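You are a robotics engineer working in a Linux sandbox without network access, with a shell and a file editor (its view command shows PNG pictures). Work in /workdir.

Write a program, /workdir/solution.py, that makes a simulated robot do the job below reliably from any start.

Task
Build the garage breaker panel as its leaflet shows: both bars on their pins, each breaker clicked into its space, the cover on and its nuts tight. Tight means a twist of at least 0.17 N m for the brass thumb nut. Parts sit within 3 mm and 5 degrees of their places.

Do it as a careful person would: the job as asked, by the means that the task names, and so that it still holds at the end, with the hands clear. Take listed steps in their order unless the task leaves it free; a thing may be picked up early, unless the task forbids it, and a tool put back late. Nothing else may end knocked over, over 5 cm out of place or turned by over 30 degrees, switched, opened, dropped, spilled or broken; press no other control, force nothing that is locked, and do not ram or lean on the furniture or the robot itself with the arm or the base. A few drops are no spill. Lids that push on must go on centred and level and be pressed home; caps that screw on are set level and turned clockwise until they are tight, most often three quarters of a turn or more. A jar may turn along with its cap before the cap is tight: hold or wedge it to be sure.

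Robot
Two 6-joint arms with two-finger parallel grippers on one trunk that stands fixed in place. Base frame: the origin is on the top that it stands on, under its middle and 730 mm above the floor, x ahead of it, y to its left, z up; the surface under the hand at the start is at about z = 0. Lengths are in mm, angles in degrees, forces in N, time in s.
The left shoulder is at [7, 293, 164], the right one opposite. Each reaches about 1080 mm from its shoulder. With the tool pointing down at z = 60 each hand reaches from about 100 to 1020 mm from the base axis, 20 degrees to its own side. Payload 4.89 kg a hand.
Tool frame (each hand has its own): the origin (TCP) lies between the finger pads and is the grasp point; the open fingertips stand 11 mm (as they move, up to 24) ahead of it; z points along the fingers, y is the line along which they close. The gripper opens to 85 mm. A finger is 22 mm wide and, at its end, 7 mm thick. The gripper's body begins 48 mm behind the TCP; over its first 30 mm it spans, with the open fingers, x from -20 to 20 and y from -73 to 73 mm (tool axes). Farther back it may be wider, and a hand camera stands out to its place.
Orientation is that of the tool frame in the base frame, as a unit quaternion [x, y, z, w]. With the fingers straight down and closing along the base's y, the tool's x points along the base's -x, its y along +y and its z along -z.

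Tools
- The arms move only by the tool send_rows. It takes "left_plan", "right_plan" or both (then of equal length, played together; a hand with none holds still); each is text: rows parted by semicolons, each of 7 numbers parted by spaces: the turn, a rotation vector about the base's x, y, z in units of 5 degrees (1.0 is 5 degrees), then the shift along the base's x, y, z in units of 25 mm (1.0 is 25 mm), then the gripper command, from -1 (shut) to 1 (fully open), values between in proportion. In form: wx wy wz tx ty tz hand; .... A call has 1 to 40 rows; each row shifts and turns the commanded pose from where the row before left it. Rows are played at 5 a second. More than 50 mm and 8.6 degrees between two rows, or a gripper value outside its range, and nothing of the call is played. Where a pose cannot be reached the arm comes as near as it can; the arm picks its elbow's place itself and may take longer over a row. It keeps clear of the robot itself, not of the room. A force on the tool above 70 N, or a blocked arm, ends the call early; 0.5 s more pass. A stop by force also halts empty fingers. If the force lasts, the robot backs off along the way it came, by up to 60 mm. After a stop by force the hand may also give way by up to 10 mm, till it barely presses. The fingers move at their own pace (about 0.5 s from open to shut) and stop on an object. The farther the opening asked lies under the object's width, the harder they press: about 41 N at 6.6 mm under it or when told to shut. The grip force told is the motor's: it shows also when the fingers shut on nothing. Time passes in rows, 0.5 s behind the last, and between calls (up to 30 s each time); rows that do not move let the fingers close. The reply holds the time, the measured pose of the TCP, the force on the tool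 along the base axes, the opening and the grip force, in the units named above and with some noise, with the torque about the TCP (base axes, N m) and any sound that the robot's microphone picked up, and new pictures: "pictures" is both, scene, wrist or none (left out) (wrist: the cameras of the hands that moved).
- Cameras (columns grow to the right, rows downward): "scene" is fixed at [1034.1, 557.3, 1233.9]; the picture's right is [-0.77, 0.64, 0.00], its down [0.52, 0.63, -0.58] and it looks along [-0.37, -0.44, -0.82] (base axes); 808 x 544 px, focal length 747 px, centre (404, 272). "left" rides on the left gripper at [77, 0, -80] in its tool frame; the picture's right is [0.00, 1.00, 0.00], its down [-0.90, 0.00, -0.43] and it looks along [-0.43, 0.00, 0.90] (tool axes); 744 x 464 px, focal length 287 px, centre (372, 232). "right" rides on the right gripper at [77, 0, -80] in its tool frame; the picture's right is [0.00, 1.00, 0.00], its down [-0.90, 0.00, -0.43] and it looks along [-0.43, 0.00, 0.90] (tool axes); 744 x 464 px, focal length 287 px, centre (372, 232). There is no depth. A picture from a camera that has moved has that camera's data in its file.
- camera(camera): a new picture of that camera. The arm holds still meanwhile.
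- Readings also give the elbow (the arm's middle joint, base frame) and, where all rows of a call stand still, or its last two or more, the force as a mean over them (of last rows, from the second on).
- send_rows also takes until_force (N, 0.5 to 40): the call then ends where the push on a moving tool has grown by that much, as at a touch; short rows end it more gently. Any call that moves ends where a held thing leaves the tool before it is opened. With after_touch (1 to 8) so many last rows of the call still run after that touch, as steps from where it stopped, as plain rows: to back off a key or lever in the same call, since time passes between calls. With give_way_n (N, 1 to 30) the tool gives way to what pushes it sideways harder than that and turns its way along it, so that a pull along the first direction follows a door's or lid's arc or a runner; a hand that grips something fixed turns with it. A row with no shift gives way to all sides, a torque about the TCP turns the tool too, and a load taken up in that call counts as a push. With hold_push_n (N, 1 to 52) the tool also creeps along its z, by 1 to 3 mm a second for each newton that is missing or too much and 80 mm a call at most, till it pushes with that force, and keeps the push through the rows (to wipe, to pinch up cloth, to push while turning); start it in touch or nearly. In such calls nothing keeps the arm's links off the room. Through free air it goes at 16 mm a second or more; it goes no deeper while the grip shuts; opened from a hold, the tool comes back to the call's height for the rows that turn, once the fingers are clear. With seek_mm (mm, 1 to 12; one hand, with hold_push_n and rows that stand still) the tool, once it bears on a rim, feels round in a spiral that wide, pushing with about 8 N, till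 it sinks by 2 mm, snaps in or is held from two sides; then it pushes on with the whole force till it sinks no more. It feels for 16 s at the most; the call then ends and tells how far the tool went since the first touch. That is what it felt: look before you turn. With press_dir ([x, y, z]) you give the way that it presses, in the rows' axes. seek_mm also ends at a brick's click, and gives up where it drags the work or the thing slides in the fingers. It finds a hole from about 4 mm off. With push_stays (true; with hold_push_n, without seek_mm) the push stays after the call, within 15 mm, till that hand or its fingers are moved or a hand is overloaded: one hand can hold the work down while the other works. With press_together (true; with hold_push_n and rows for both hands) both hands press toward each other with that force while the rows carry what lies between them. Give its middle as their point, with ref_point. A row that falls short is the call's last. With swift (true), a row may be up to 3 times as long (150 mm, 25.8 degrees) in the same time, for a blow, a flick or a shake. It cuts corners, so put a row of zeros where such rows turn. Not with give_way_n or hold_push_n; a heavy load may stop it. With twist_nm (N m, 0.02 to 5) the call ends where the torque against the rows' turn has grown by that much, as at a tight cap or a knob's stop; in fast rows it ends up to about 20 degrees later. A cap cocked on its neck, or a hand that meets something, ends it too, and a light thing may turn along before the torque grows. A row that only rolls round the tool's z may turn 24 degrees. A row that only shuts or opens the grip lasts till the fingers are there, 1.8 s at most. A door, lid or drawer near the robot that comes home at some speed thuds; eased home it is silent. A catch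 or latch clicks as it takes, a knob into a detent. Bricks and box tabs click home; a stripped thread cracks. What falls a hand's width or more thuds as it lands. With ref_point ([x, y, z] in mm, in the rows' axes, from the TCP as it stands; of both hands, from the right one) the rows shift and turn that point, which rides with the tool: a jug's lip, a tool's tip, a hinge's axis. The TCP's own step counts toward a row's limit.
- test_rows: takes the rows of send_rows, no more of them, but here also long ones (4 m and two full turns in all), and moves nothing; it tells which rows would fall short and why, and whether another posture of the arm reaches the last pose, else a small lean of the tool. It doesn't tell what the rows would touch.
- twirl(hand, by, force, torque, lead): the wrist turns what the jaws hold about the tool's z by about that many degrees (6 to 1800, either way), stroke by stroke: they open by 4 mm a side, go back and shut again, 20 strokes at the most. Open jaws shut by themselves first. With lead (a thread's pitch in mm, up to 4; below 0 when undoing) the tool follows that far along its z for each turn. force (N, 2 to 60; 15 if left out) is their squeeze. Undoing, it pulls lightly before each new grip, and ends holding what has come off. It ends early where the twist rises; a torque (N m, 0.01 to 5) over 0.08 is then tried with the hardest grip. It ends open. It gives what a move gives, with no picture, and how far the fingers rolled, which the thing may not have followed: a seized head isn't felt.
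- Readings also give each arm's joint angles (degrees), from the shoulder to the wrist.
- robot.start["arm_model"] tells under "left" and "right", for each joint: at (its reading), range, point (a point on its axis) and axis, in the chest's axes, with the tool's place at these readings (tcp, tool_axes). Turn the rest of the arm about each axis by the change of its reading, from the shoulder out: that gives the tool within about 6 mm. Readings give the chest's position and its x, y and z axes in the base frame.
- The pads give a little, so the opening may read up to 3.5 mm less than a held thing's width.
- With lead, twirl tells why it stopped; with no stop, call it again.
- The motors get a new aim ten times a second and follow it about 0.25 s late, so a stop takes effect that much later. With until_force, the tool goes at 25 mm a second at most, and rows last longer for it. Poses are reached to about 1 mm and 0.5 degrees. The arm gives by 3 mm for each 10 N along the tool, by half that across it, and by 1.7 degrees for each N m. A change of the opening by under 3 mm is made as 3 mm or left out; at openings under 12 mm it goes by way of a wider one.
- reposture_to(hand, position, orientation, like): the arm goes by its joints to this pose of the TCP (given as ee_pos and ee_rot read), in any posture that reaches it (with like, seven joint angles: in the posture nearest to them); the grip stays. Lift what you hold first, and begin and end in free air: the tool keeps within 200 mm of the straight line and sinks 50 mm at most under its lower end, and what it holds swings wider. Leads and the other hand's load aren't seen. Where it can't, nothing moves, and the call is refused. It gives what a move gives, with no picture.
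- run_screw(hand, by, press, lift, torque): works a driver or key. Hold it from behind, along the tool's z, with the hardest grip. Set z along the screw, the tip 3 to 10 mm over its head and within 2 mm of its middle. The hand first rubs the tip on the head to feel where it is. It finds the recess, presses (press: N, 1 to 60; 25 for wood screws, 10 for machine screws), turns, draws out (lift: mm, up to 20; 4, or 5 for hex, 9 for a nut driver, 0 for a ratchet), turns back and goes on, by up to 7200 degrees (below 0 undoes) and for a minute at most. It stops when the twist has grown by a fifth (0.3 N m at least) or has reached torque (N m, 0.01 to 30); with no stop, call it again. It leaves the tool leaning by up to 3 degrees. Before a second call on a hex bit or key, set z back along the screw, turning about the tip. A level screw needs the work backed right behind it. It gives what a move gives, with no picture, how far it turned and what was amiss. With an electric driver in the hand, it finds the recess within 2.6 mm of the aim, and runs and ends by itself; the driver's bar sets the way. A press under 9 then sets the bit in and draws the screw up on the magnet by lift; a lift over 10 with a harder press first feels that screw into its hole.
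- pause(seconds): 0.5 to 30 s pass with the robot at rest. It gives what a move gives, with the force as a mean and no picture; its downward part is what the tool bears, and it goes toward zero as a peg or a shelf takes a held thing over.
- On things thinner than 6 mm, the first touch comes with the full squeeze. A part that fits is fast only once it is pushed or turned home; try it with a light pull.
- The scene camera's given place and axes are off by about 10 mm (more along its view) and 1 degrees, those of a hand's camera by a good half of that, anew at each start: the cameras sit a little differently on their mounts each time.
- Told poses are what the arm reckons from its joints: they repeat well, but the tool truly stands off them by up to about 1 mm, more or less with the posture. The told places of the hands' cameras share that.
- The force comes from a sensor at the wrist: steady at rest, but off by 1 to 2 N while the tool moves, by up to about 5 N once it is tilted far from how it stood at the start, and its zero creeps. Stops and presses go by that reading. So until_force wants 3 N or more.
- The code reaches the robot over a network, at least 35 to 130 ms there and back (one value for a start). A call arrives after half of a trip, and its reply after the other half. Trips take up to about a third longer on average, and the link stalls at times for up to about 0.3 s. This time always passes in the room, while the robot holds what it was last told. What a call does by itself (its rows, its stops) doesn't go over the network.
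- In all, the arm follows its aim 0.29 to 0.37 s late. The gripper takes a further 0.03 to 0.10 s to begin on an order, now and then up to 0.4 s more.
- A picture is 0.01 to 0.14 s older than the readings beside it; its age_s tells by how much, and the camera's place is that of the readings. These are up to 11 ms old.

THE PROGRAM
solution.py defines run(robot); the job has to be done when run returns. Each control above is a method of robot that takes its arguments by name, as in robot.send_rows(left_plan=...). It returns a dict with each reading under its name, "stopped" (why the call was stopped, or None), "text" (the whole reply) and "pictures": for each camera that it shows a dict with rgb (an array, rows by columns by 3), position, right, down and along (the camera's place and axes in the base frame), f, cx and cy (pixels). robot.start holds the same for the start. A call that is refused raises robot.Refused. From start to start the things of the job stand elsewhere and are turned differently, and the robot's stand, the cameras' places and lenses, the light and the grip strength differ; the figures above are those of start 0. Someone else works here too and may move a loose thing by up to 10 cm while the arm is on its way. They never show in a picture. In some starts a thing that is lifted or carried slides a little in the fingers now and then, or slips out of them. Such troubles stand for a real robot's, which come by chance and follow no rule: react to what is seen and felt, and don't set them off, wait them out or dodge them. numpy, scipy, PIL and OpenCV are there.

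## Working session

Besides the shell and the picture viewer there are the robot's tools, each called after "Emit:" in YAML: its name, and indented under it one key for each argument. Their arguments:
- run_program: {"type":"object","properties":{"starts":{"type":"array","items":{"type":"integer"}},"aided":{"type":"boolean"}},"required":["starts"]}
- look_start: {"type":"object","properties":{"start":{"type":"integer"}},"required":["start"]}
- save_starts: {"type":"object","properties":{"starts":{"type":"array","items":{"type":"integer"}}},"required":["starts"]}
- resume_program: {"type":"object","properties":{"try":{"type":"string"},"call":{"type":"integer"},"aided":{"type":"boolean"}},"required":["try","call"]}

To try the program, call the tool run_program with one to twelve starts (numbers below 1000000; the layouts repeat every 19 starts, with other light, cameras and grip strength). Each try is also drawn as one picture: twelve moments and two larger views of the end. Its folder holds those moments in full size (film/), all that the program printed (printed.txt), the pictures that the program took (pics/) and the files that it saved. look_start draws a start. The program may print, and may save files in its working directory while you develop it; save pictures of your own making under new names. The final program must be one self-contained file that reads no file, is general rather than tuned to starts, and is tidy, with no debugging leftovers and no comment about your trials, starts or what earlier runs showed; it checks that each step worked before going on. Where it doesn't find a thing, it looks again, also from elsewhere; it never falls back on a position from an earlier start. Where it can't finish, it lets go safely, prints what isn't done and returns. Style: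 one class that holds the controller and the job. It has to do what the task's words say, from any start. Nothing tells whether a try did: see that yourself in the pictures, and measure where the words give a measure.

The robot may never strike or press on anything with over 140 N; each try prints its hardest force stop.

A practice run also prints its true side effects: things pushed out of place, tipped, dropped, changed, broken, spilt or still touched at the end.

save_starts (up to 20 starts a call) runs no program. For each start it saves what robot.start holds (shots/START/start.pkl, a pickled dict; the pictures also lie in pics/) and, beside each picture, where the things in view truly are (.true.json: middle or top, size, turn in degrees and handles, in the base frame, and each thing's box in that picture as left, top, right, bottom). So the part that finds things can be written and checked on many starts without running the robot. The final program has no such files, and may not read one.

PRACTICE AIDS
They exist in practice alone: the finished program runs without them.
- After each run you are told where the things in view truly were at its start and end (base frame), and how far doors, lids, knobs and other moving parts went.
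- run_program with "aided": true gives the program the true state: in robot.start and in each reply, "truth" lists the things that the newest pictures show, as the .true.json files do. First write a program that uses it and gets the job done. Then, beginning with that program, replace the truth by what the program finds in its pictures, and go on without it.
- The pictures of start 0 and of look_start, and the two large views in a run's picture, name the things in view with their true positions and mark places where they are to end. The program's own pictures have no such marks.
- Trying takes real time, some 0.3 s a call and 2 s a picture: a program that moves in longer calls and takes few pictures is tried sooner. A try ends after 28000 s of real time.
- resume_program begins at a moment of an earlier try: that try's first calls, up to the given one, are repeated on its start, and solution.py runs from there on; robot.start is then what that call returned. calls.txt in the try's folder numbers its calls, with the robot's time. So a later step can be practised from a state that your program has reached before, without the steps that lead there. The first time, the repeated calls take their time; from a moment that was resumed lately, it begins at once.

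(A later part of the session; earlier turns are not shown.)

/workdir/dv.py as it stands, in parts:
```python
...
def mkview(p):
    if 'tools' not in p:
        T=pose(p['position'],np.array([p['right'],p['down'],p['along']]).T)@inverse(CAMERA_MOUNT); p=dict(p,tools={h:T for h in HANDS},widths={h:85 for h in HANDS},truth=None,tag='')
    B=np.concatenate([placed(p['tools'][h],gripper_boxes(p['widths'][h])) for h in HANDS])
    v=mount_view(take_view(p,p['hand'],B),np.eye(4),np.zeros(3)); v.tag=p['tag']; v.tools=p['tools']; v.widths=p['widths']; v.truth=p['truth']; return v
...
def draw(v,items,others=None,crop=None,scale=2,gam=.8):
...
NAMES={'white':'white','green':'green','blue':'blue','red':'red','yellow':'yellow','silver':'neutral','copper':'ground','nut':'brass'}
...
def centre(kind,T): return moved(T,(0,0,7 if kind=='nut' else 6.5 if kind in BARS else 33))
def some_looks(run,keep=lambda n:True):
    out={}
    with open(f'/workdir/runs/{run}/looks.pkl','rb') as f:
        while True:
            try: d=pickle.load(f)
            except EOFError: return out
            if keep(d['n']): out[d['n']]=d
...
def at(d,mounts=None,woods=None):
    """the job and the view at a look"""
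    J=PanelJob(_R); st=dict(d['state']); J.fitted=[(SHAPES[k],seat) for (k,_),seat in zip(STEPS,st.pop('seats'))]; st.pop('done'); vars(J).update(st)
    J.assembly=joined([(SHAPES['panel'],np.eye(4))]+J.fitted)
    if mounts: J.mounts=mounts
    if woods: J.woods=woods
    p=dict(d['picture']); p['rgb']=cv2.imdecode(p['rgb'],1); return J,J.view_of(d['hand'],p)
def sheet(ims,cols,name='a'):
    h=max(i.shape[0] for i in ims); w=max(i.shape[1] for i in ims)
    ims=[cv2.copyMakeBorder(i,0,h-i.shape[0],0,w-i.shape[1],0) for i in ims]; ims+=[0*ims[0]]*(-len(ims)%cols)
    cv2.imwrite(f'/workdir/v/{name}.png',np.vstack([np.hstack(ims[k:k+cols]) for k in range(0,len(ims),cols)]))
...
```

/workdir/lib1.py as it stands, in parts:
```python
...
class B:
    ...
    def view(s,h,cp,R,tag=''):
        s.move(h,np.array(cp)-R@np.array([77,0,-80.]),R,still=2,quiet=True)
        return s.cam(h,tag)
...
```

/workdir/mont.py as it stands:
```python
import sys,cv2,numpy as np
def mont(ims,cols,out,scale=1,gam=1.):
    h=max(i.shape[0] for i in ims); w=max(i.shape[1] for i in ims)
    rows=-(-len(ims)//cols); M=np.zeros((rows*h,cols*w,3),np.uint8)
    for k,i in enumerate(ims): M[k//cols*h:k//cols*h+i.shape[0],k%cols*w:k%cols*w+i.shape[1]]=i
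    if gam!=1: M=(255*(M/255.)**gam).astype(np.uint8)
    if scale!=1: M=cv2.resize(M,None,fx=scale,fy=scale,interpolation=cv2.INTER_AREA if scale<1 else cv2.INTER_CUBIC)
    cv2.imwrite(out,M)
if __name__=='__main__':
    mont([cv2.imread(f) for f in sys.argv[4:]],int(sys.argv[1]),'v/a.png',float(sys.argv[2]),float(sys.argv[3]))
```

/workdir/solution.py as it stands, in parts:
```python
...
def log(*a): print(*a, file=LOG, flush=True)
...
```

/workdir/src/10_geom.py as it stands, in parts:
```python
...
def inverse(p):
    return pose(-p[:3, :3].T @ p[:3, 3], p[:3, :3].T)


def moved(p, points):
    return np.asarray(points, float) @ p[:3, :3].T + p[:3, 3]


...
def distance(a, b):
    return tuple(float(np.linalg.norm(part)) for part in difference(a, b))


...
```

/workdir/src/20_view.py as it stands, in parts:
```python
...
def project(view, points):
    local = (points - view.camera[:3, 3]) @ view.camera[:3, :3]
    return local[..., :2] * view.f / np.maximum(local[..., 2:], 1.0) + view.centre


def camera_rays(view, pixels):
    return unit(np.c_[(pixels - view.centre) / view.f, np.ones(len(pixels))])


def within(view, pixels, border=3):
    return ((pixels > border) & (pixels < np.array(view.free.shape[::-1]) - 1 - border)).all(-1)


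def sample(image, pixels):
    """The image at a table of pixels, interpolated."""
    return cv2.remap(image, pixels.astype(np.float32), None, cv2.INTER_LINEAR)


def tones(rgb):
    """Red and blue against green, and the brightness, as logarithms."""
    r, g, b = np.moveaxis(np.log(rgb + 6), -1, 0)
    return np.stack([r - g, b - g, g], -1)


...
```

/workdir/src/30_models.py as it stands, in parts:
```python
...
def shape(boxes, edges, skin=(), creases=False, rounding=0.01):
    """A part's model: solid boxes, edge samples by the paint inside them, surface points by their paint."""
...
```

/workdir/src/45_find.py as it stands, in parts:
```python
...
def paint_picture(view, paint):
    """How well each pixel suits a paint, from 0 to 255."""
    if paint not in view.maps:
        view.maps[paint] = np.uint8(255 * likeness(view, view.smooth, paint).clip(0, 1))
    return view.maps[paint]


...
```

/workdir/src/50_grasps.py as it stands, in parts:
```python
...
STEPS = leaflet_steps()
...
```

Emit:
run_program:
  starts: [57,58,59,62,63,64,65,67,68]
  aided: true

```text
start 57: the program ran to its end; ended at 1564 s after 440 calls; force stops 0; side effects: none; picture: runs/023_start57/film.png
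truly, at the start (base frame, mm): garage breaker panel middle [475.0, 10.0, 47.0], turned 90.0 degrees; neutral bar middle [400.0, -295.0, 26.0], turned 90.0 degrees; ground bar middle [450.0, -295.0, 26.0], turned 90.0 degrees; panel cover middle [535.0, 315.0, 34.0], turned 180.0 degrees; white double breaker middle [520.0, -359.0, 31.0], turned -113.0 degrees; blue breaker middle [638.0, -428.0, 18.0], turned -95.0 degrees; red breaker middle [701.0, -7.0, 21.0], turned -1.0 degrees; blue breaker middle [708.0, -247.0, 21.0], turned 1.0 degrees; yellow breaker middle [391.0, -410.0, 21.0], turned -90.0 degrees; green double breaker middle [535.0, -255.0, 31.0], turned 83.0 degrees; red breaker middle [692.0, -119.0, 21.0], turned 25.0 degrees; blue breaker middle [708.0, 66.0, 21.0], turned 0.0 degrees; red breaker middle [618.0, -194.0, 21.0], turned -24.0 degrees; blue breaker middle [704.0, -192.0, 45.0], turned -91.0 degrees; brass thumb nut middle [644.0, 124.0, 19.0], turned -121.0 degrees; brass thumb nut middle [588.0, 14.0, 19.0], turned -90.0 degrees
truly, at the end (base frame, mm): garage breaker panel middle [475.0, 10.0, 47.0], turned 90.0 degrees; panel cover middle [475.0, 8.0, 74.0], turned 90.0 degrees; white double breaker middle [475.0, -87.0, 55.0], turned 90.0 degrees; blue breaker middle [475.0, 78.0, 55.0], turned 90.0 degrees; red breaker middle [475.0, 97.0, 55.0], turned 90.0 degrees; blue breaker middle [475.0, -19.0, 55.0], turned 90.0 degrees; yellow breaker middle [475.0, 0.0, 55.0], turned 90.0 degrees; green double breaker middle [475.0, 29.0, 55.0], turned 90.0 degrees; red breaker middle [475.0, 58.0, 55.0], turned 90.0 degrees; blue breaker middle [475.0, 116.0, 55.0], turned 90.0 degrees; red breaker middle [475.0, -39.0, 55.0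], turned 90.0 degrees; blue breaker middle [475.0, -58.0, 55.0], turned 90.0 degrees; brass thumb nut middle [407.0, 143.0, 73.0], turned -148.0 degrees; brass thumb nut middle [543.0, 143.0, 73.0], turned -122.0 degrees; brass thumb nut middle [543.0, -123.0, 73.0], turned 8.0 degrees; brass thumb nut middle [407.0, -123.0, 73.0], turned 43.0 degrees
Setback: the blue part is not where it was.
Setback: the nut part slipped out of the left hand.
The panel is built.
calls 440 clock 1564.3 real 1882 cpu 68

start 58: the program ran to its end; ended at 1663 s after 495 calls; force stops 0; side effects: none; picture: runs/023_start58/film.png
truly, at the start (base frame, mm): garage breaker panel middle [526.0, -31.0, 47.0], turned 91.0 degrees; neutral bar middle [459.0, -338.0, 26.0], turned 91.0 degrees; ground bar middle [509.0, -337.0, 26.0], turned 91.0 degrees; panel cover middle [578.0, 275.0, 34.0], turned -179.0 degrees; white double breaker middle [769.0, -277.0, 30.0], turned 1.0 degrees; blue breaker middle [588.0, -291.0, 45.0], turned 91.0 degrees; red breaker middle [663.0, -105.0, 21.0], turned 59.0 degrees; blue breaker middle [663.0, -399.0, 21.0], turned 105.0 degrees; yellow breaker middle [543.0, -461.0, 19.0], turned -89.0 degrees; green double breaker middle [586.0, -229.0, 45.0], turned 91.0 degrees; red breaker middle [568.0, -342.0, 21.0], turned 87.0 degrees; blue breaker middle [767.0, 100.0, 19.0], turned 1.0 degrees; red breaker middle [758.0, -465.0, 17.0], turned -89.0 degrees; blue breaker middle [685.0, -272.0, 21.0], turned -42.0 degrees; brass thumb nut middle [769.0, 5.0, 7.0], turned 51.0 degrees; brass thumb nut middle [770.0, -141.0, 9.0], turned 99.0 degrees
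truly, at the end (base frame, mm): garage breaker panel middle [526.0, -31.0, 47.0], turned 91.0 degrees; panel cover middle [526.0, -32.0, 74.0], turned 92.0 degrees; white double breaker middle [528.0, -128.0, 55.0], turned 91.0 degrees; blue breaker middle [527.0, -99.0, 55.0], turned 91.0 degrees; red breaker middle [523.0, 56.0, 55.0], turned 91.0 degrees; blue breaker middle [524.0, 36.0, 55.0], turned 92.0 degrees; yellow breaker middle [526.0, -41.0, 55.0], turned 91.0 degrees; green double breaker middle [525.0, -12.0, 55.0], turned 91.0 degrees; red breaker middle [527.0, -80.0, 55.0], turned 91.0 degrees; blue breaker middle [523.0, 75.0, 55.0], turned 92.0 degrees; red breaker middle [524.0, 17.0, 55.0], turned 91.0 degrees; blue breaker middle [526.0, -61.0, 55.0], turned 92.0 degrees; brass thumb nut middle [597.0, -163.0, 73.0], turned -21.0 degrees; brass thumb nut middle [590.0, 103.0, 73.0], turned 83.0 degrees; brass thumb nut middle [454.0, 100.0, 73.0], turned -53.0 degrees; brass thumb nut middle [461.0, -166.0, 73.0], turned -80.0 degrees
Setback: the green part is not where it was.
Setback: the fingers met something on the way to the nut part.
The panel is built.
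calls 495 clock 1662.5 real 1945 cpu 73

start 59: the program ran to its end; ended at 1785 s after 573 calls; force stops 0; side effects: none; picture: runs/023_start59/film.png
truly, at the start (base frame, mm): garage breaker panel middle [538.0, 21.0, 47.0], turned 93.0 degrees; neutral bar middle [482.0, -288.0, 26.0], turned 93.0 degrees; ground bar middle [532.0, -285.0, 26.0], turned 93.0 degrees; panel cover middle [580.0, 329.0, 34.0], turned -177.0 degrees; white double breaker middle [685.0, -24.0, 31.0], turned -113.0 degrees; blue breaker middle [679.0, -395.0, 21.0], turned -88.0 degrees; red breaker middle [714.0, -105.0, 45.0], turned 93.0 degrees; blue breaker middle [650.0, -306.0, 21.0], turned 125.0 degrees; yellow breaker middle [433.0, -323.0, 17.0], turned -177.0 degrees; green double breaker middle [800.0, -176.0, 27.0], turned 1.0 degrees; red breaker middle [607.0, -381.0, 21.0], turned -93.0 degrees; blue breaker middle [503.0, -183.0, 21.0], turned -91.0 degrees; red breaker middle [738.0, -326.0, 21.0], turned 176.0 degrees; blue breaker middle [690.0, -152.0, 21.0], turned -115.0 degrees; brass thumb nut middle [759.0, 93.0, 19.0], turned -101.0 degrees; brass thumb nut middle [756.0, 5.0, 19.0], turned -4.0 degrees
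truly, at the end (base frame, mm): garage breaker panel middle [538.0, 21.0, 47.0], turned 93.0 degrees; panel cover middle [539.0, 20.0, 74.0], turned 94.0 degrees; white double breaker middle [544.0, -76.0, 55.0], turned 93.0 degrees; blue breaker middle [534.0, 89.0, 55.0], turned 94.0 degrees; red breaker middle [541.0, -27.0, 55.0], turned 93.0 degrees; blue breaker middle [540.0, -8.0, 55.0], turned 93.0 degrees; yellow breaker middle [539.0, 12.0, 55.0], turned 94.0 degrees; green double breaker middle [537.0, 41.0, 55.0], turned 94.0 degrees; red breaker middle [535.0, 70.0, 55.0], turned 93.0 degrees; blue breaker middle [542.0, -47.0, 55.0], turned 93.0 degrees; red breaker middle [533.0, 108.0, 55.0], turned 94.0 degrees; blue breaker middle [532.0, 128.0, 55.0], turned 93.0 degrees; brass thumb nut middle [614.0, -107.0, 73.0], turned -85.0 degrees; brass thumb nut middle [478.0, -116.0, 73.0], turned -19.0 degrees; brass thumb nut middle [462.0, 150.0, 73.0], turned 66.0 degrees; brass thumb nut middle [598.0, 158.0, 73.0], turned 177.0 degrees
Setback: the white part slipped out of the right hand.
Setback: the yellow part slipped out of the right hand.
Setback: the fingers did not close on the blue part.
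Setback: the nut part slipped out of the right hand.
The panel is built.
calls 573 clock 1784.9 real 2119 cpu 98

start 62: the program ran to its end; ended at 1679 s after 481 calls; force stops 0; side effects: none; picture: runs/023_start62/film.png
truly, at the start (base frame, mm): garage breaker panel middle [572.0, 25.0, 47.0], turned 91.0 degrees; neutral bar middle [501.0, -281.0, 26.0], turned 91.0 degrees; ground bar middle [551.0, -280.0, 26.0], turned 91.0 degrees; panel cover middle [628.0, 331.0, 34.0], turned -179.0 degrees; white double breaker middle [728.0, -209.0, 31.0], turned -94.0 degrees; blue breaker middle [628.0, -256.0, 21.0], turned -121.0 degrees; red breaker middle [703.0, -123.0, 21.0], turned 177.0 degrees; blue breaker middle [744.0, -296.0, 45.0], turned 91.0 degrees; yellow breaker middle [647.0, -402.0, 19.0], turned -89.0 degrees; green double breaker middle [630.0, -173.0, 45.0], turned 91.0 degrees; red breaker middle [534.0, -380.0, 21.0], turned -141.0 degrees; blue breaker middle [772.0, 26.0, 21.0], turned 127.0 degrees; red breaker middle [774.0, -401.0, 20.0], turned -89.0 degrees; blue breaker middle [818.0, -212.0, 19.0], turned 1.0 degrees; brass thumb nut middle [811.0, 91.0, 9.0], turned -147.0 degrees; brass thumb nut middle [762.0, 74.0, 19.0], turned 11.0 degrees
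truly, at the end (base frame, mm): garage breaker panel middle [573.0, 25.0, 47.0], turned 91.0 degrees; panel cover middle [573.0, 25.0, 74.0], turned 90.0 degrees; white double breaker middle [574.0, -72.0, 55.0], turned 90.0 degrees; blue breaker middle [573.0, -4.0, 55.0], turned 90.0 degrees; red breaker middle [572.0, 74.0, 55.0], turned 91.0 degrees; blue breaker middle [573.0, -43.0, 55.0], turned 91.0 degrees; yellow breaker middle [573.0, 16.0, 55.0], turned 90.0 degrees; green double breaker middle [572.0, 45.0, 55.0], turned 91.0 degrees; red breaker middle [573.0, -23.0, 55.0], turned 91.0 degrees; blue breaker middle [572.0, 93.0, 55.0], turned 90.0 degrees; red breaker middle [572.0, 113.0, 55.0], turned 90.0 degrees; blue breaker middle [571.0, 132.0, 55.0], turned 90.0 degrees; brass thumb nut middle [639.0, 159.0, 73.0], turned -157.0 degrees; brass thumb nut middle [642.0, -107.0, 73.0], turned -21.0 degrees; brass thumb nut middle [503.0, 158.0, 73.0], turned -179.0 degrees; brass thumb nut middle [506.0, -108.0, 73.0], turned 53.0 degrees
Setback: the red part slipped out of the right hand.
Setback: the blue part slipped out of the right hand.
The panel is built.
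calls 481 clock 1679.0 real 1996 cpu 72

start 63: the program ran to its end; ended at 1637 s after 468 calls; force stops 0; side effects: none; picture: runs/023_start63/film.png
truly, at the start (base frame, mm): garage breaker panel middle [436.0, -29.0, 47.0], turned -92.0 degrees; neutral bar middle [520.0, 274.0, 26.0], turned -92.0 degrees; ground bar middle [470.0, 276.0, 26.0], turned -92.0 degrees; panel cover middle [368.0, -332.0, 34.0], turned -2.0 degrees; white double breaker middle [349.0, 403.0, 29.0], turned 88.0 degrees; blue breaker middle [294.0, 347.0, 21.0], turned 73.0 degrees; red breaker middle [304.0, -152.0, 21.0], turned 166.0 degrees; blue breaker middle [217.0, 222.0, 21.0], turned 152.0 degrees; yellow breaker middle [528.0, 394.0, 20.0], turned 88.0 degrees; green double breaker middle [299.0, 201.0, 31.0], turned 12.0 degrees; red breaker middle [390.0, 296.0, 45.0], turned -92.0 degrees; blue breaker middle [386.0, 222.0, 21.0], turned 68.0 degrees; red breaker middle [212.0, 296.0, 21.0], turned -180.0 degrees; blue breaker middle [223.0, 25.0, 21.0], turned 145.0 degrees; brass thumb nut middle [314.0, -24.0, 19.0], turned -96.0 degrees; brass thumb nut middle [169.0, -94.0, 7.0], turned 69.0 degrees
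truly, at the end (base frame, mm): garage breaker panel middle [436.0, -29.0, 47.0], turned -92.0 degrees; panel cover middle [436.0, -29.0, 74.0], turned 88.0 degrees; white double breaker middle [439.0, 68.0, 55.0], turned -92.0 degrees; blue breaker middle [433.0, -135.0, 55.0], turned -92.0 degrees; red breaker middle [435.0, -77.0, 55.0], turned -92.0 degrees; blue breaker middle [434.0, -97.0, 55.0], turned -92.0 degrees; yellow breaker middle [436.0, -19.0, 55.0], turned -92.0 degrees; green double breaker middle [435.0, -48.0, 55.0], turned -92.0 degrees; red breaker middle [437.0, 20.0, 55.0], turned -91.0 degrees; blue breaker middle [437.0, 0.0, 55.0], turned -92.0 degrees; red breaker middle [433.0, -116.0, 55.0], turned -91.0 degrees; blue breaker middle [438.0, 39.0, 55.0], turned -92.0 degrees; brass thumb nut middle [500.0, -164.0, 73.0], turned -114.0 degrees; brass thumb nut middle [364.0, -160.0, 73.0], turned 60.0 degrees; brass thumb nut middle [508.0, 102.0, 73.0], turned 76.0 degrees; brass thumb nut middle [372.0, 106.0, 73.0], turned 66.0 degrees
Setback: the nut part slipped out of the right hand.
The panel is built.
calls 468 clock 1636.6 real 1928 cpu 68

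start 64: the program ran to its end; ended at 1805 s after 537 calls; force stops 1, the hardest at 70 N; side effects: none; picture: runs/023_start64/film.png
truly, at the start (base frame, mm): garage breaker panel middle [475.0, 10.0, 47.0], turned 90.0 degrees; neutral bar middle [400.0, -295.0, 26.0], turned 90.0 degrees; ground bar middle [450.0, -295.0, 26.0], turned 90.0 degrees; panel cover middle [535.0, 315.0, 34.0], turned 180.0 degrees; white double breaker middle [643.0, -251.0, 45.0], turned 90.0 degrees; blue breaker middle [530.0, -423.0, 19.0], turned -90.0 degrees; red breaker middle [727.0, -118.0, 17.0], turned 0.0 degrees; blue breaker middle [668.0, -331.0, 21.0], turned 127.0 degrees; yellow breaker middle [650.0, -425.0, 18.0], turned -90.0 degrees; green double breaker middle [533.0, -249.0, 31.0], turned -91.0 degrees; red breaker middle [519.0, -352.0, 21.0], turned 140.0 degrees; blue breaker middle [616.0, -2.0, 21.0], turned -106.0 degrees; red breaker middle [643.0, -375.0, 45.0], turned 90.0 degrees; blue breaker middle [595.0, -154.0, 21.0], turned -154.0 degrees; brass thumb nut middle [714.0, -264.0, 9.0], turned 165.0 degrees; brass thumb nut middle [646.0, 127.0, 19.0], turned -141.0 degrees
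truly, at the end (base frame, mm): garage breaker panel middle [475.0, 10.0, 47.0], turned 90.0 degrees; panel cover middle [475.0, 9.0, 74.0], turned 90.0 degrees; white double breaker middle [474.0, -87.0, 55.0], turned 89.0 degrees; blue breaker middle [475.0, 116.0, 55.0], turned 89.0 degrees; red breaker middle [475.0, 97.0, 55.0], turned 89.0 degrees; blue breaker middle [474.0, -19.0, 55.0], turned 90.0 degrees; yellow breaker middle [475.0, 0.0, 55.0], turned 89.0 degrees; green double breaker middle [475.0, 29.0, 55.0], turned 89.0 degrees; red breaker middle [475.0, 58.0, 55.0], turned 89.0 degrees; blue breaker middle [475.0, 78.0, 55.0], turned 90.0 degrees; red breaker middle [474.0, -39.0, 55.0], turned 89.0 degrees; blue breaker middle [474.0, -58.0, 55.0], turned 89.0 degrees; brass thumb nut middle [542.0, -124.0, 73.0], turned 69.0 degrees; brass thumb nut middle [406.0, -123.0, 73.0], turned 172.0 degrees; brass thumb nut middle [543.0, 142.0, 73.0], turned -176.0 degrees; brass thumb nut middle [407.0, 143.0, 73.0], turned 98.0 degrees
Setback: the fingers did not close on the blue part.
Setback: the nut part slipped out of the right hand.
The panel is built.
calls 537 clock 1804.5 real 2144 cpu 80

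start 65: the program ran to its end; ended at 1598 s after 438 calls; force stops 0; side effects: none; picture: runs/023_start65/film.png
truly, at the start (base frame, mm): garage breaker panel middle [461.0, 35.0, 47.0], turned 89.0 degrees; neutral bar middle [379.0, -268.0, 26.0], turned 89.0 degrees; ground bar middle [428.0, -269.0, 26.0], turned 89.0 degrees; panel cover middle [529.0, 339.0, 34.0], turned 179.0 degrees; white double breaker middle [505.0, -334.0, 31.0], turned -114.0 degrees; blue breaker middle [389.0, -166.0, 21.0], turned -87.0 degrees; red breaker middle [692.0, -376.0, 19.0], turned -2.0 degrees; blue breaker middle [701.0, -261.0, 18.0], turned -1.0 degrees; yellow breaker middle [416.0, -403.0, 17.0], turned -92.0 degrees; green double breaker middle [511.0, -165.0, 45.0], turned 89.0 degrees; red breaker middle [508.0, -289.0, 45.0], turned 88.0 degrees; blue breaker middle [652.0, -51.0, 21.0], turned -126.0 degrees; red breaker middle [651.0, -196.0, 21.0], turned 142.0 degrees; blue breaker middle [701.0, 37.0, 19.0], turned -1.0 degrees; brass thumb nut middle [615.0, -102.0, 19.0], turned 139.0 degrees; brass thumb nut middle [673.0, 99.0, 19.0], turned 139.0 degrees
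truly, at the end (base frame, mm): garage breaker panel middle [461.0, 35.0, 47.0], turned 88.0 degrees; panel cover middle [461.0, 34.0, 74.0], turned 88.0 degrees; white double breaker middle [458.0, -62.0, 55.0], turned 89.0 degrees; blue breaker middle [460.0, 6.0, 55.0], turned 88.0 degrees; red breaker middle [463.0, 122.0, 55.0], turned 89.0 degrees; blue breaker middle [463.0, 103.0, 55.0], turned 89.0 degrees; yellow breaker middle [461.0, 25.0, 55.0], turned 88.0 degrees; green double breaker middle [462.0, 54.0, 55.0], turned 88.0 degrees; red breaker middle [460.0, -14.0, 55.0], turned 88.0 degrees; blue breaker middle [459.0, -33.0, 55.0], turned 88.0 degrees; red breaker middle [462.0, 83.0, 55.0], turned 88.0 degrees; blue breaker middle [464.0, 142.0, 55.0], turned 89.0 degrees; brass thumb nut middle [389.0, -96.0, 73.0], turned 125.0 degrees; brass thumb nut middle [397.0, 170.0, 73.0], turned 142.0 degrees; brass thumb nut middle [525.0, -100.0, 73.0], turned -136.0 degrees; brass thumb nut middle [533.0, 166.0, 73.0], turned 61.0 degrees
Setback: the blue part is not where it was.
The panel is built.
calls 438 clock 1597.9 real 1933 cpu 74

start 67: the program ran to its end; ended at 1872 s after 596 calls; force stops 0; side effects: none; picture: runs/023_start67/film.png
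truly, at the start (base frame, mm): garage breaker panel middle [566.0, 8.0, 47.0], turned -97.0 degrees; neutral bar middle [500.0, -295.0, 26.0], turned 90.0 degrees; ground bar middle [550.0, -295.0, 26.0], turned 90.0 degrees; panel cover middle [635.0, 315.0, 34.0], turned -180.0 degrees; white double breaker middle [800.0, -254.0, 31.0], turned -8.0 degrees; blue breaker middle [647.0, -214.0, 21.0], turned -179.0 degrees; red breaker middle [763.0, -172.0, 21.0], turned -91.0 degrees; blue breaker middle [542.0, -413.0, 21.0], turned -91.0 degrees; yellow breaker middle [629.0, -425.0, 18.0], turned -90.0 degrees; green double breaker middle [662.0, -322.0, 31.0], turned 140.0 degrees; red breaker middle [454.0, -230.0, 19.0], turned 180.0 degrees; blue breaker middle [825.0, 46.0, 17.0], turned 0.0 degrees; red breaker middle [707.0, -244.0, 21.0], turned -174.0 degrees; blue breaker middle [709.0, -65.0, 21.0], turned -24.0 degrees; brass thumb nut middle [736.0, 62.0, 19.0], turned 111.0 degrees; brass thumb nut middle [559.0, -190.0, 19.0], turned -33.0 degrees
truly, at the end (base frame, mm): garage breaker panel middle [566.0, 7.0, 47.0], turned -97.0 degrees; panel cover middle [567.0, 6.0, 74.0], turned 83.0 degrees; white double breaker middle [577.0, 103.0, 55.0], turned -97.0 degrees; blue breaker middle [574.0, 75.0, 55.0], turned -97.0 degrees; red breaker middle [572.0, 55.0, 55.0], turned -96.0 degrees; blue breaker middle [558.0, -60.0, 55.0], turned -96.0 degrees; yellow breaker middle [567.0, 17.0, 55.0], turned -97.0 degrees; green double breaker middle [564.0, -12.0, 55.0], turned -97.0 degrees; red breaker middle [556.0, -80.0, 55.0], turned -96.0 degrees; blue breaker middle [554.0, -99.0, 55.0], turned -97.0 degrees; red breaker middle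 [560.0, -41.0, 55.0], turned -96.0 degrees; blue breaker middle [569.0, 36.0, 55.0], turned -96.0 degrees; brass thumb nut middle [649.0, 131.0, 73.0], turned 88.0 degrees; brass thumb nut middle [618.0, -133.0, 73.0], turned -95.0 degrees; brass thumb nut middle [514.0, 147.0, 73.0], turned 48.0 degrees; brass thumb nut middle [483.0, -117.0, 73.0], turned -122.0 degrees
Setback: the copper part slipped out of the right hand.
Setback: the fingers did not close on the green part.
Setback: the red part slipped out of the right hand.
Setback: the red part slipped out of the right hand.
The panel is built.
calls 596 clock 1872.1 real 2158 cpu 87

start 68: the program ran to its end; ended at 1631 s after 472 calls; force stops 0; side effects: none; picture: runs/023_start68/film.png
truly, at the start (base frame, mm): garage breaker panel middle [468.0, 23.0, 47.0], turned 88.0 degrees; neutral bar middle [383.0, -279.0, 26.0], turned 88.0 degrees; ground bar middle [433.0, -281.0, 26.0], turned 88.0 degrees; panel cover middle [537.0, 326.0, 34.0], turned 178.0 degrees; white double breaker middle [681.0, -190.0, 31.0], turned 16.0 degrees; blue breaker middle [688.0, 27.0, 21.0], turned 31.0 degrees; red breaker middle [715.0, 133.0, 18.0], turned -2.0 degrees; blue breaker middle [703.0, -298.0, 17.0], turned -2.0 degrees; yellow breaker middle [488.0, -384.0, 21.0], turned -130.0 degrees; green double breaker middle [528.0, -202.0, 31.0], turned 13.0 degrees; red breaker middle [652.0, -421.0, 17.0], turned -92.0 degrees; blue breaker middle [654.0, -37.0, 21.0], turned 118.0 degrees; red breaker middle [626.0, -349.0, 21.0], turned -91.0 degrees; blue breaker middle [623.0, -294.0, 45.0], turned 98.0 degrees; brass thumb nut middle [708.0, -110.0, 12.0], turned 92.0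 degrees; brass thumb nut middle [582.0, 56.0, 19.0], turned 67.0 degrees
truly, at the end (base frame, mm): garage breaker panel middle [468.0, 23.0, 47.0], turned 88.0 degrees; panel cover middle [469.0, 23.0, 74.0], turned 88.0 degrees; white double breaker middle [465.0, -74.0, 55.0], turned 88.0 degrees; blue breaker middle [470.0, 91.0, 55.0], turned 88.0 degrees; red breaker middle [471.0, 110.0, 55.0], turned 88.0 degrees; blue breaker middle [472.0, 130.0, 55.0], turned 88.0 degrees; yellow breaker middle [468.0, 13.0, 55.0], turned 88.0 degrees; green double breaker middle [469.0, 42.0, 55.0], turned 88.0 degrees; red breaker middle [467.0, -25.0, 55.0], turned 88.0 degrees; blue breaker middle [467.0, -6.0, 55.0], turned 89.0 degrees; red breaker middle [470.0, 71.0, 55.0], turned 88.0 degrees; blue breaker middle [466.0, -45.0, 55.0], turned 88.0 degrees; brass thumb nut middle [540.0, 154.0, 73.0], turned -84.0 degrees; brass thumb nut middle [405.0, 158.0, 73.0], turned 36.0 degrees; brass thumb nut middle [396.0, -108.0, 73.0], turned -56.0 degrees; brass thumb nut middle [532.0, -112.0, 73.0], turned -170.0 degrees
Setback: the fingers did not close on the nut part.
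The panel is built.
calls 472 clock 1630.7 real 2001 cpu 78
```

```bash
cd /workdir && grep -h -B6 -A8 -E "70 N|above 70|overload|force on the tool (rose|went|was)" runs/023_start64/log.txt | grep -v "rated gauge" | cut -c1-260 | head -30; echo; for s in 58 59 64 67 68; do echo == $s; grep -B5 -E "SETBACK the fingers" runs/023_start$s/log.txt | cut -c1-170; grep -A60 -E "SETBACK the fingers" runs/023_start$s/log.txt | grep -E " find |PLAN" | head -2 | cut -c1-170; grep -B14 -E "SETBACK the fingers" runs/023_start$s/log.txt | grep PLAN | tail -1| cut -c1-170; done
```

```text
     gauge blue moved(tool axes) [-0.2 -0.2  6.9 -0.  -0.7 -0. ] truth-est [-0.7  0.3  2.3]
     fit sight 41 0.46 moved [-0.1 -0.3 -0.1 -0.   0.  -0. ]
105 265 carry_out>lower>feel_in  l 9 9 [475.  -55.  108.2] F [-0.8 -0.3  0.2] M 0.05 -0.12 0.01 w 44.0 
106 268 carry_out>lower>feel_in  l 12 12 [475.9 -55.4  93.5] F [-1.7  0.3  6.5] M 0.08 -0.09 0.02 w 44.0 
107 271 carry_out>click  l 15 40 [475.7 -56.3  86.8] F [-1.  -0.2  1. ] M 0.12 -0.07 0.00 w 44.0 stopped in row 14 (left hand): the force on the tool passed its limit at 70 N (the readings are from after the stop); the commanded pose is now the me heard: snap
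108 272 carry_out>release>grip  l 2  [475.7 -56.2  86.8] F [-0.7 -0.3 -0.5] M 0.04 -0.10 0.00 w 54.1 
109 274 confirm>back_off  l 5  [476.4 -55.1 166.1] F [-0.9 -0.6  0.3] M 0.08 -0.14 0.00 w 54.1 
110 confirm>look CAM l
     fit sight 41 0.43 moved [ 0.3 -0.5 -0.1 -0.   0.  -0.1]
     rated confirm blue 0.43 moved [ 0.1  0.   0.8 -0.  -0.  -0.5] truth-est [-0.8  1.2 -0.6]
PLAN call 110 step 4 red red right  cost 1.2 part [ 642.  -373.6   12.    -0.     0.    90.1] w 44 tilt 0
111 278 carry_out>pick>park>travel  l 15  [449.8 410.3 380.3] F [-0.6 -0.8  0.4] M 0.11 -0.09 0.00 w 54.1 
112 282 carry_out>pick>travel  r 14  [ 641.3 -370.5  156. ] F [-0.1 -0.9  1. ] M 0.13 -0.01 0.02 w 55.3 

== 58
421 1378 carry_out>pick>park>travel  l 21  [449.2 409.9 379.8] F [-0.1  0.1 -0.1] M 0.02 -0.01 0.01 w 34.4 
422 1382 carry_out>pick>travel  r 15  [ 781.  -142.5  108.5] F [ 0.4 -0.3 -0.7] M 0.05 0.05 0.00 w 35.3 
423 carry_out>pick>look CAM r
     rated review nut 0.37 moved [-0.6  0.2  0.  -0.  -0.  -1.4] truth-est [ 0.8 -0.1  0.2]
424 1386 carry_out>pick>take  r 10 7 [ 775.9 -141.4   34. ] F [ 0.5 -0.3  1.1] M -0.02 0.03 0.01 w 35.3 stopped in row 10 (right hand): the force on the tool changed by a
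SETBACK the fingers met something on the way to the nut part
PLAN call 453 step 16 nut nut right ASIDE [ 651.4 -268.9   13.1    0.     0.    60. ] cost 2.6 part [ 765.3 -140.7    2.9   28.4   23.2   76.2] w 24.5 tilt 9
PLAN call 420 step 16 nut nut right ASIDE [ 651.4 -268.9   13.1    0.     0.     0. ] cost 2.5 part [ 766.9 -140.4    2.9   28.    24.1   78.9] w 24.5 tilt 4
== 59
     rated review red 0.59 moved [-0.3  0.1 -0.1 -0.1 -0.  -0.1] truth-est [-0.4 -0.1 -0.4]
     rated review blue 0.63 moved [ 0.2 -0.6 -0.  -0.   0.   0.1] truth-est [-0.4  0.6 -0.5]
285 656 carry_out>pick>take  r 11 7 [ 672.4 -396.7   33.7] F [-0.3 -0.1  0.4] M 0.02 -0.07 0.03 w 69.3 
286 658 carry_out>pick>take>grip  r 2  [ 672.  -396.4   36.1] F [-3.5  0.9  7.8] M 0.06 -0.05 -0.04 w 0.0 
287 660 carry_out>pick>take>grip  r 2  [ 672.  -396.4   35.9] F [-0.1  0.   0. ] M -0.04 -0.06 -0.01 w 68.7 
SETBACK the fingers did not close on the blue part
     find blue 1 [([616.0, -337.0, 20.0], 1, 0.58), ([691.0, -153.0, 20.0], 1, 0.03)]
PLAN call 316 step 9 blue blue right HANDOVER cost 1.0 part [ 591.9 -314.5   21.5  101.6  -40.9  101.6] w 74 tilt 0
PLAN call 281 step 9 blue blue right HANDOVER cost 1.7 part [ 656.1 -371.5   21.5  100.5  -42.2  100.5] w 58 tilt 0
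== 64
     rated review nut 0.38 moved [-0.1 -0.1  0.   0.  -0.  -0.2] truth-est [-0.9 -0.1  0.2]
     rated review blue 0.54 moved [ 0.1 -0.2 -0.1  0.  -0.   0.3] truth-est [-0.7  0.3 -0.4]
128 316 carry_out>pick>take  r 10 7 [ 668.9 -343.4   29.3] F [0.  0.4 0.5] M -0.05 0.00 0.01 w 84.8 
129 318 carry_out>pick>take>grip  r 2  [ 667.7 -343.5   35.7] F [-5.   1.1 17.6] M -0.07 0.18 0.01 w 0.0 
130 321 carry_out>pick>take>grip  r 2  [ 667.7 -343.5   35.4] F [0.4 0.1 0.5] M -0.01 0.05 0.00 w 85.2 
SETBACK the fingers did not close on the blue part
     find blue 1 [([624.0, -289.0, 22.0], 1, 0.42), ([616.0, -2.0, 21.0], 1, 0.03)]
PLAN call 159 step 5 blue blue right HANDOVER cost 1.1 part [ 624.1 -321.9   21.5  -69.2  -69.4  -69.2] w 74 tilt 0
PLAN call 125 step 5 blue blue right HANDOVER cost 1.2 part [ 669.1 -364.1   21.5  -68.8  -69.6  -68.8] w 74 tilt 0
== 67
     rated review red 0.62 moved [ 0.2 -0.2 -0.1  0.   0.   0.2] truth-est [-0.3  0.5 -0.4]
     rated review green 0.63 moved [ 0.4 -0.1 -0.2  0.  -0.   0.1] truth-est [-0.1  0.4 -0.1]
243 559 carry_out>pick>take  r 11 7 [ 663.3 -329.5   28.7] F [-0.2 -0.3 -0.1] M 0.03 -0.04 0.00 w 85.2 
244 561 carry_out>pick>take>grip  r 2  [ 663.8 -329.8   36.2] F [-2.1 -2.3 14.8] M 0.16 0.10 0.00 w 8.4 
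245 563 carry_out>pick>take>grip  r 2  [ 663.7 -329.8   35.9] F [-0.8 -0.4 -0.5] M 0.03 -0.11 -0.01 w 85.2 
SETBACK the fingers did not close on the green part
     find green 1 [([685.0, -367.0, 31.0], 1, 0.62)]
PLAN call 274 step 7 green green right HANDOVER cost 0.8 part [ 693.5 -399.    31.3  -57.7  -75.9  -57.7] w 74 tilt 0
PLAN call 239 step 7 green green right HANDOVER cost 0.7 part [ 666.2 -355.    31.3  -63.6  -72.7  -63.6] w 74 tilt 0
== 68
358 carry_out>pick>look CAM r
     rated review nut 0.41 moved [-0.1 -0.2  0.   0.  -0.  -0.8] truth-est [-287.6  -42.2   54. ]
359 1127 carry_out>pick>take  r 10 7 [687.6 196.4  40.2] F [ 0.  -1.4  0.1] M 0.21 0.02 0.05 w 33.9 
360 1129 carry_out>pick>take>grip  r 2  [687.6 196.4  40.2] F [ 0.2 -1.6  0. ] M 0.24 0.02 0.06 w 0.0 
361 1130 carry_out>pick>take>grip  r 2  [687.7 196.4  40.2] F [ 0.  -1.6  0.4] M 0.22 0.02 0.04 w 36.0 
SETBACK the fingers did not close on the nut part
     find nut 1 [([606.0, 156.0, 19.0], 0, 0.4), ([456.0, 16.0, 91.0], 1, 0.04)]
PLAN call 390 step 15 nut nut left  cost 1.3 part [606.2 155.7  12.    0.    0.    9.8] w 24.5 tilt 0
PLAN call 355 step 15 nut nut right ASIDE [651.1 106.9  12.    0.    0.   30. ] cost 4.2 part [691.8 200.4  12.    0.   -0.    0.7] w 24.5 tilt 30
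```

```bash
cd /workdir && cat > drops.py <<'E'
from dv import *
import re
def surveys(run):
    """list of (first call, [records]) for each survey of a run"""
    L=some_looks(run); out=[]; last=-99
    for n in sorted(L):
        if 'survey' in L[n]['stack']:
            if n-last>4 or len(out[-1][1])>=12: out.append((n,[]))
            out[-1][1].append(L[n]); last=n
    return out
def cases():
    C=[]
    for f in sorted(glob.glob('/workdir/runs/0[12][0-9]_start*/log.txt')):
        run=f.split('/')[-2]
        if int(run[:3]) not in (16,19,23) and int(run[:3])<24: continue
        n=0; count=0
        for l in open(f):
            m=re.match(r'(\d+) ',l)
            if m: n=int(m[1])
            m=re.match(r'SETBACK the (\w+) part slipped',l)
            if m: C.append((run,n,m[1]))
    return C
E
cat > /tmp/t.py <<'E'
from drops import *
import collections
C=cases(); print(len(C),collections.Counter(c[2] for c in C))
os.makedirs('v/drops',exist_ok=True)
NAMES['cover']='panel cover'
for run in sorted({c[0] for c in C}):
    S=surveys(run)
    for r,n,kind in C:
        if r!=run: continue
        s=[x for x in S if x[0]>n]
        if not s: continue
        recs=s[0][1]; base=S[0][1]
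        same=sum(any(np.linalg.norm(np.subtract(a['picture']['position'],b['picture']['position']))<3 for b in base) for a in recs)
        if same<6: continue
        J=at(recs[0])[0]
        tr={tuple(t['centre']):t for d in recs for t in d['truth'] if t['name'].startswith(NAMES[kind])}
        known=[centre(p.kind,p.place) for p in J.loose if p.kind==kind]+[centre(kind,J.panel@seat) for (k,_),(m,seat) in zip(STEPS,J.fitted) if k==kind]
        tr=[t for c,t in tr.items() if all(np.linalg.norm(np.array(c)-k)>12 for k in known)]
        if not tr: print(run,n,kind,'no truth'); continue
        t=tr[0]; loc=moved(inverse(J.panel),t['centre'])
        print(run,n,kind,t['centre'],'tilt',t['tilt'],'IN PANEL' if (abs(loc[:2])<(160,95)).all() else '')
        pickle.dump(dict(recs=recs,base=base,kind=kind,truth=t),open(f'v/drops/{run}_{n}.pkl','wb'))
E
python - < /tmp/t.py
```

```text
73 Counter({'nut': 20, 'blue': 14, 'red': 12, 'silver': 10, 'copper': 5, 'white': 5, 'yellow': 5, 'green': 2})
016_start26 62 copper [512.0, -168.0, 26.0] tilt 172 
016_start32 369 nut [636.0, 113.0, 19.0] tilt 0 
016_start35 344 nut [623.0, 86.0, 19.0] tilt 0 
016_start36 316 nut [685.0, -21.0, 19.0] tilt 180 
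016_start36 412 nut [573.0, -195.0, 19.0] tilt 0 
019_start39 43 silver [490.0, -194.0, 19.0] tilt 0 
019_start40 43 silver [483.0, -287.0, 26.0] tilt 0 
019_start40 90 copper [552.0, -261.0, 19.0] tilt 0 
019_start40 283 blue [521.0, -175.0, 21.0] tilt 90 
019_start40 354 blue [591.0, -119.0, 87.0] tilt 69 IN PANEL
019_start40 434 green [727.0, -10.0, 39.0] tilt 90 
019_start40 510 red [634.0, -326.0, 21.0] tilt 90 
019_start40 715 nut no truth
019_start40 875 nut [760.0, 93.0, 19.0] tilt 0 
019_start42 37 silver [431.0, -207.0, 19.0] tilt 0 
019_start44 43 silver [520.0, 274.0, 26.0] tilt 0 
019_start44 89 copper [469.0, 275.0, 26.0] tilt 0 
019_start44 184 red [393.0, 292.0, 45.0] tilt 0 
019_start44 232 blue [380.0, 167.0, 40.0] tilt 116 
019_start44 289 yellow [476.0, 195.0, 24.0] tilt 93 
019_start44 379 green [299.0, 201.0, 31.0] tilt 90 
019_start44 456 blue [198.0, 218.0, 18.0] tilt 87 
019_start44 608 nut no truth
019_start44 688 nut no truth
019_start44 766 nut [315.0, 154.0, 19.0] tilt 0 
019_start46 43 silver [431.0, -69.0, 54.0] tilt 89 IN PANEL
019_start48 37 silver [599.0, -145.0, 71.0] tilt 0 IN PANEL
019_start49 36 silver [383.0, -279.0, 26.0] tilt 0 
019_start49 135 copper [434.0, -279.0, 26.0] tilt 0 
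019_start49 219 red [701.0, -401.0, 17.0] tilt 101 
019_start49 318 blue [590.0, -15.0, 46.0] tilt 24 
019_start49 374 yellow [488.0, -384.0, 21.0] tilt 90 
019_start49 511 blue [707.0, -225.0, 17.0] tilt 106 
019_start49 620 red [659.0, -22.0, 21.0] tilt 90 
019_start49 760 nut no truth
019_start49 806 nut [647.0, -197.0, 24.0] tilt 90 
019_start52 37 silver [436.0, -167.0, 58.0] tilt 70 
019_start55 36 silver [448.0, -294.0, 26.0] tilt 0 
019_start55 117 white [718.0, -368.0, 31.0] tilt 90 
019_start55 207 blue [497.0, -132.0, 58.0] tilt 104 IN PANEL
019_start55 298 red [680.0, -134.0, 40.0] tilt 90 
019_start55 498 blue [494.0, -131.0, 53.0] tilt 133 IN PANEL
019_start55 594 red [686.0, -93.0, 21.0] tilt 90 
023_start57 346 nut [641.0, 117.0, 19.0] tilt 0 
023_start59 69 white [685.0, -24.0, 31.0] tilt 90 
023_start59 184 yellow [429.0, -356.0, 16.0] tilt 105 
023_start59 451 nut [642.0, -213.0, 19.0] tilt 0 
023_start62 234 red [781.0, -408.0, 18.0] tilt 90 
023_start62 293 blue [817.0, -128.0, 19.0] tilt 80 
023_start63 317 nut [314.0, -25.0, 19.0] tilt 0 
023_start64 459 nut no truth
023_start67 49 copper [555.0, -296.0, 26.0] tilt 0 
023_start67 303 red [711.0, -245.0, 21.0] tilt 90 
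```

```bash
cd /workdir && cat > /tmp/fall.py <<'E'
from drops import *
def mark_changes(view, earlier):
    """Notes which of a view's pixels differ from an earlier picture that was taken from the same place."""
    pixels = np.moveaxis(np.mgrid[:view.free.shape[0], :view.free.shape[1]][::-1], 0, -1)
    rays = camera_rays(view, pixels.reshape(-1, 2)) @ view.camera[:3, :3].T
    points = view.camera[:3, 3] + rays * (view.camera[2, 3] - 30) / np.maximum(-rays[:, 2:], 0.05)
    before = sample(earlier.smooth, project(earlier, points).reshape(pixels.shape))
    change = np.linalg.norm(tones(view.smooth) - tones(before), axis=2)
    change = cv2.morphologyEx(cv2.blur(change, (3, 3)), cv2.MORPH_OPEN, np.ones((3, 3)))
    view.maps["changed"] = np.uint8(np.clip((change - 0.05) / 0.08, 0, 1) * paint_picture(view, "thing"))
def load(name):
    D=pickle.load(open(f'/workdir/v/drops/{name}.pkl','rb'))
    J=at(D['recs'][0])[0]; V=[at(d)[1] for d in D['recs']]; B=[at(d,J.mounts,J.woods)[1] for d in D['base']]
    W=[]
    for v in V:
        for b in B:
            if max(distance(v.told,b.told))<3: mark_changes(v,b); W.append(v)
    return D,J,V,W
E
cp /tmp/fall.py fall.py; cat > /tmp/t.py <<'E'
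from fall import *
ims=[]
for name in ('019_start46_43','019_start48_37','019_start52_37','019_start55_207','019_start55_498'):
    D,J,V,W=load(name); c=np.array(D['truth']['centre'],float)
    W=[v for v in W if within(v,project(v,c),30)]; W.sort(key=lambda v:np.linalg.norm(v.camera[:3,3]-c)); print(name,len(W))
    for v in W[:3]:
        ims.append(draw(v,[],crop=(c,130),scale=2)); v.rgb=np.dstack([v.maps['changed']]*3); ims.append(draw(v,[],crop=(c,130),scale=2))
sheet(ims,6)
E
python - < /tmp/t.py
```

```text
019_start46_43 12
019_start48_37 12
019_start52_37 9
019_start55_207 11
019_start55_498 11
```

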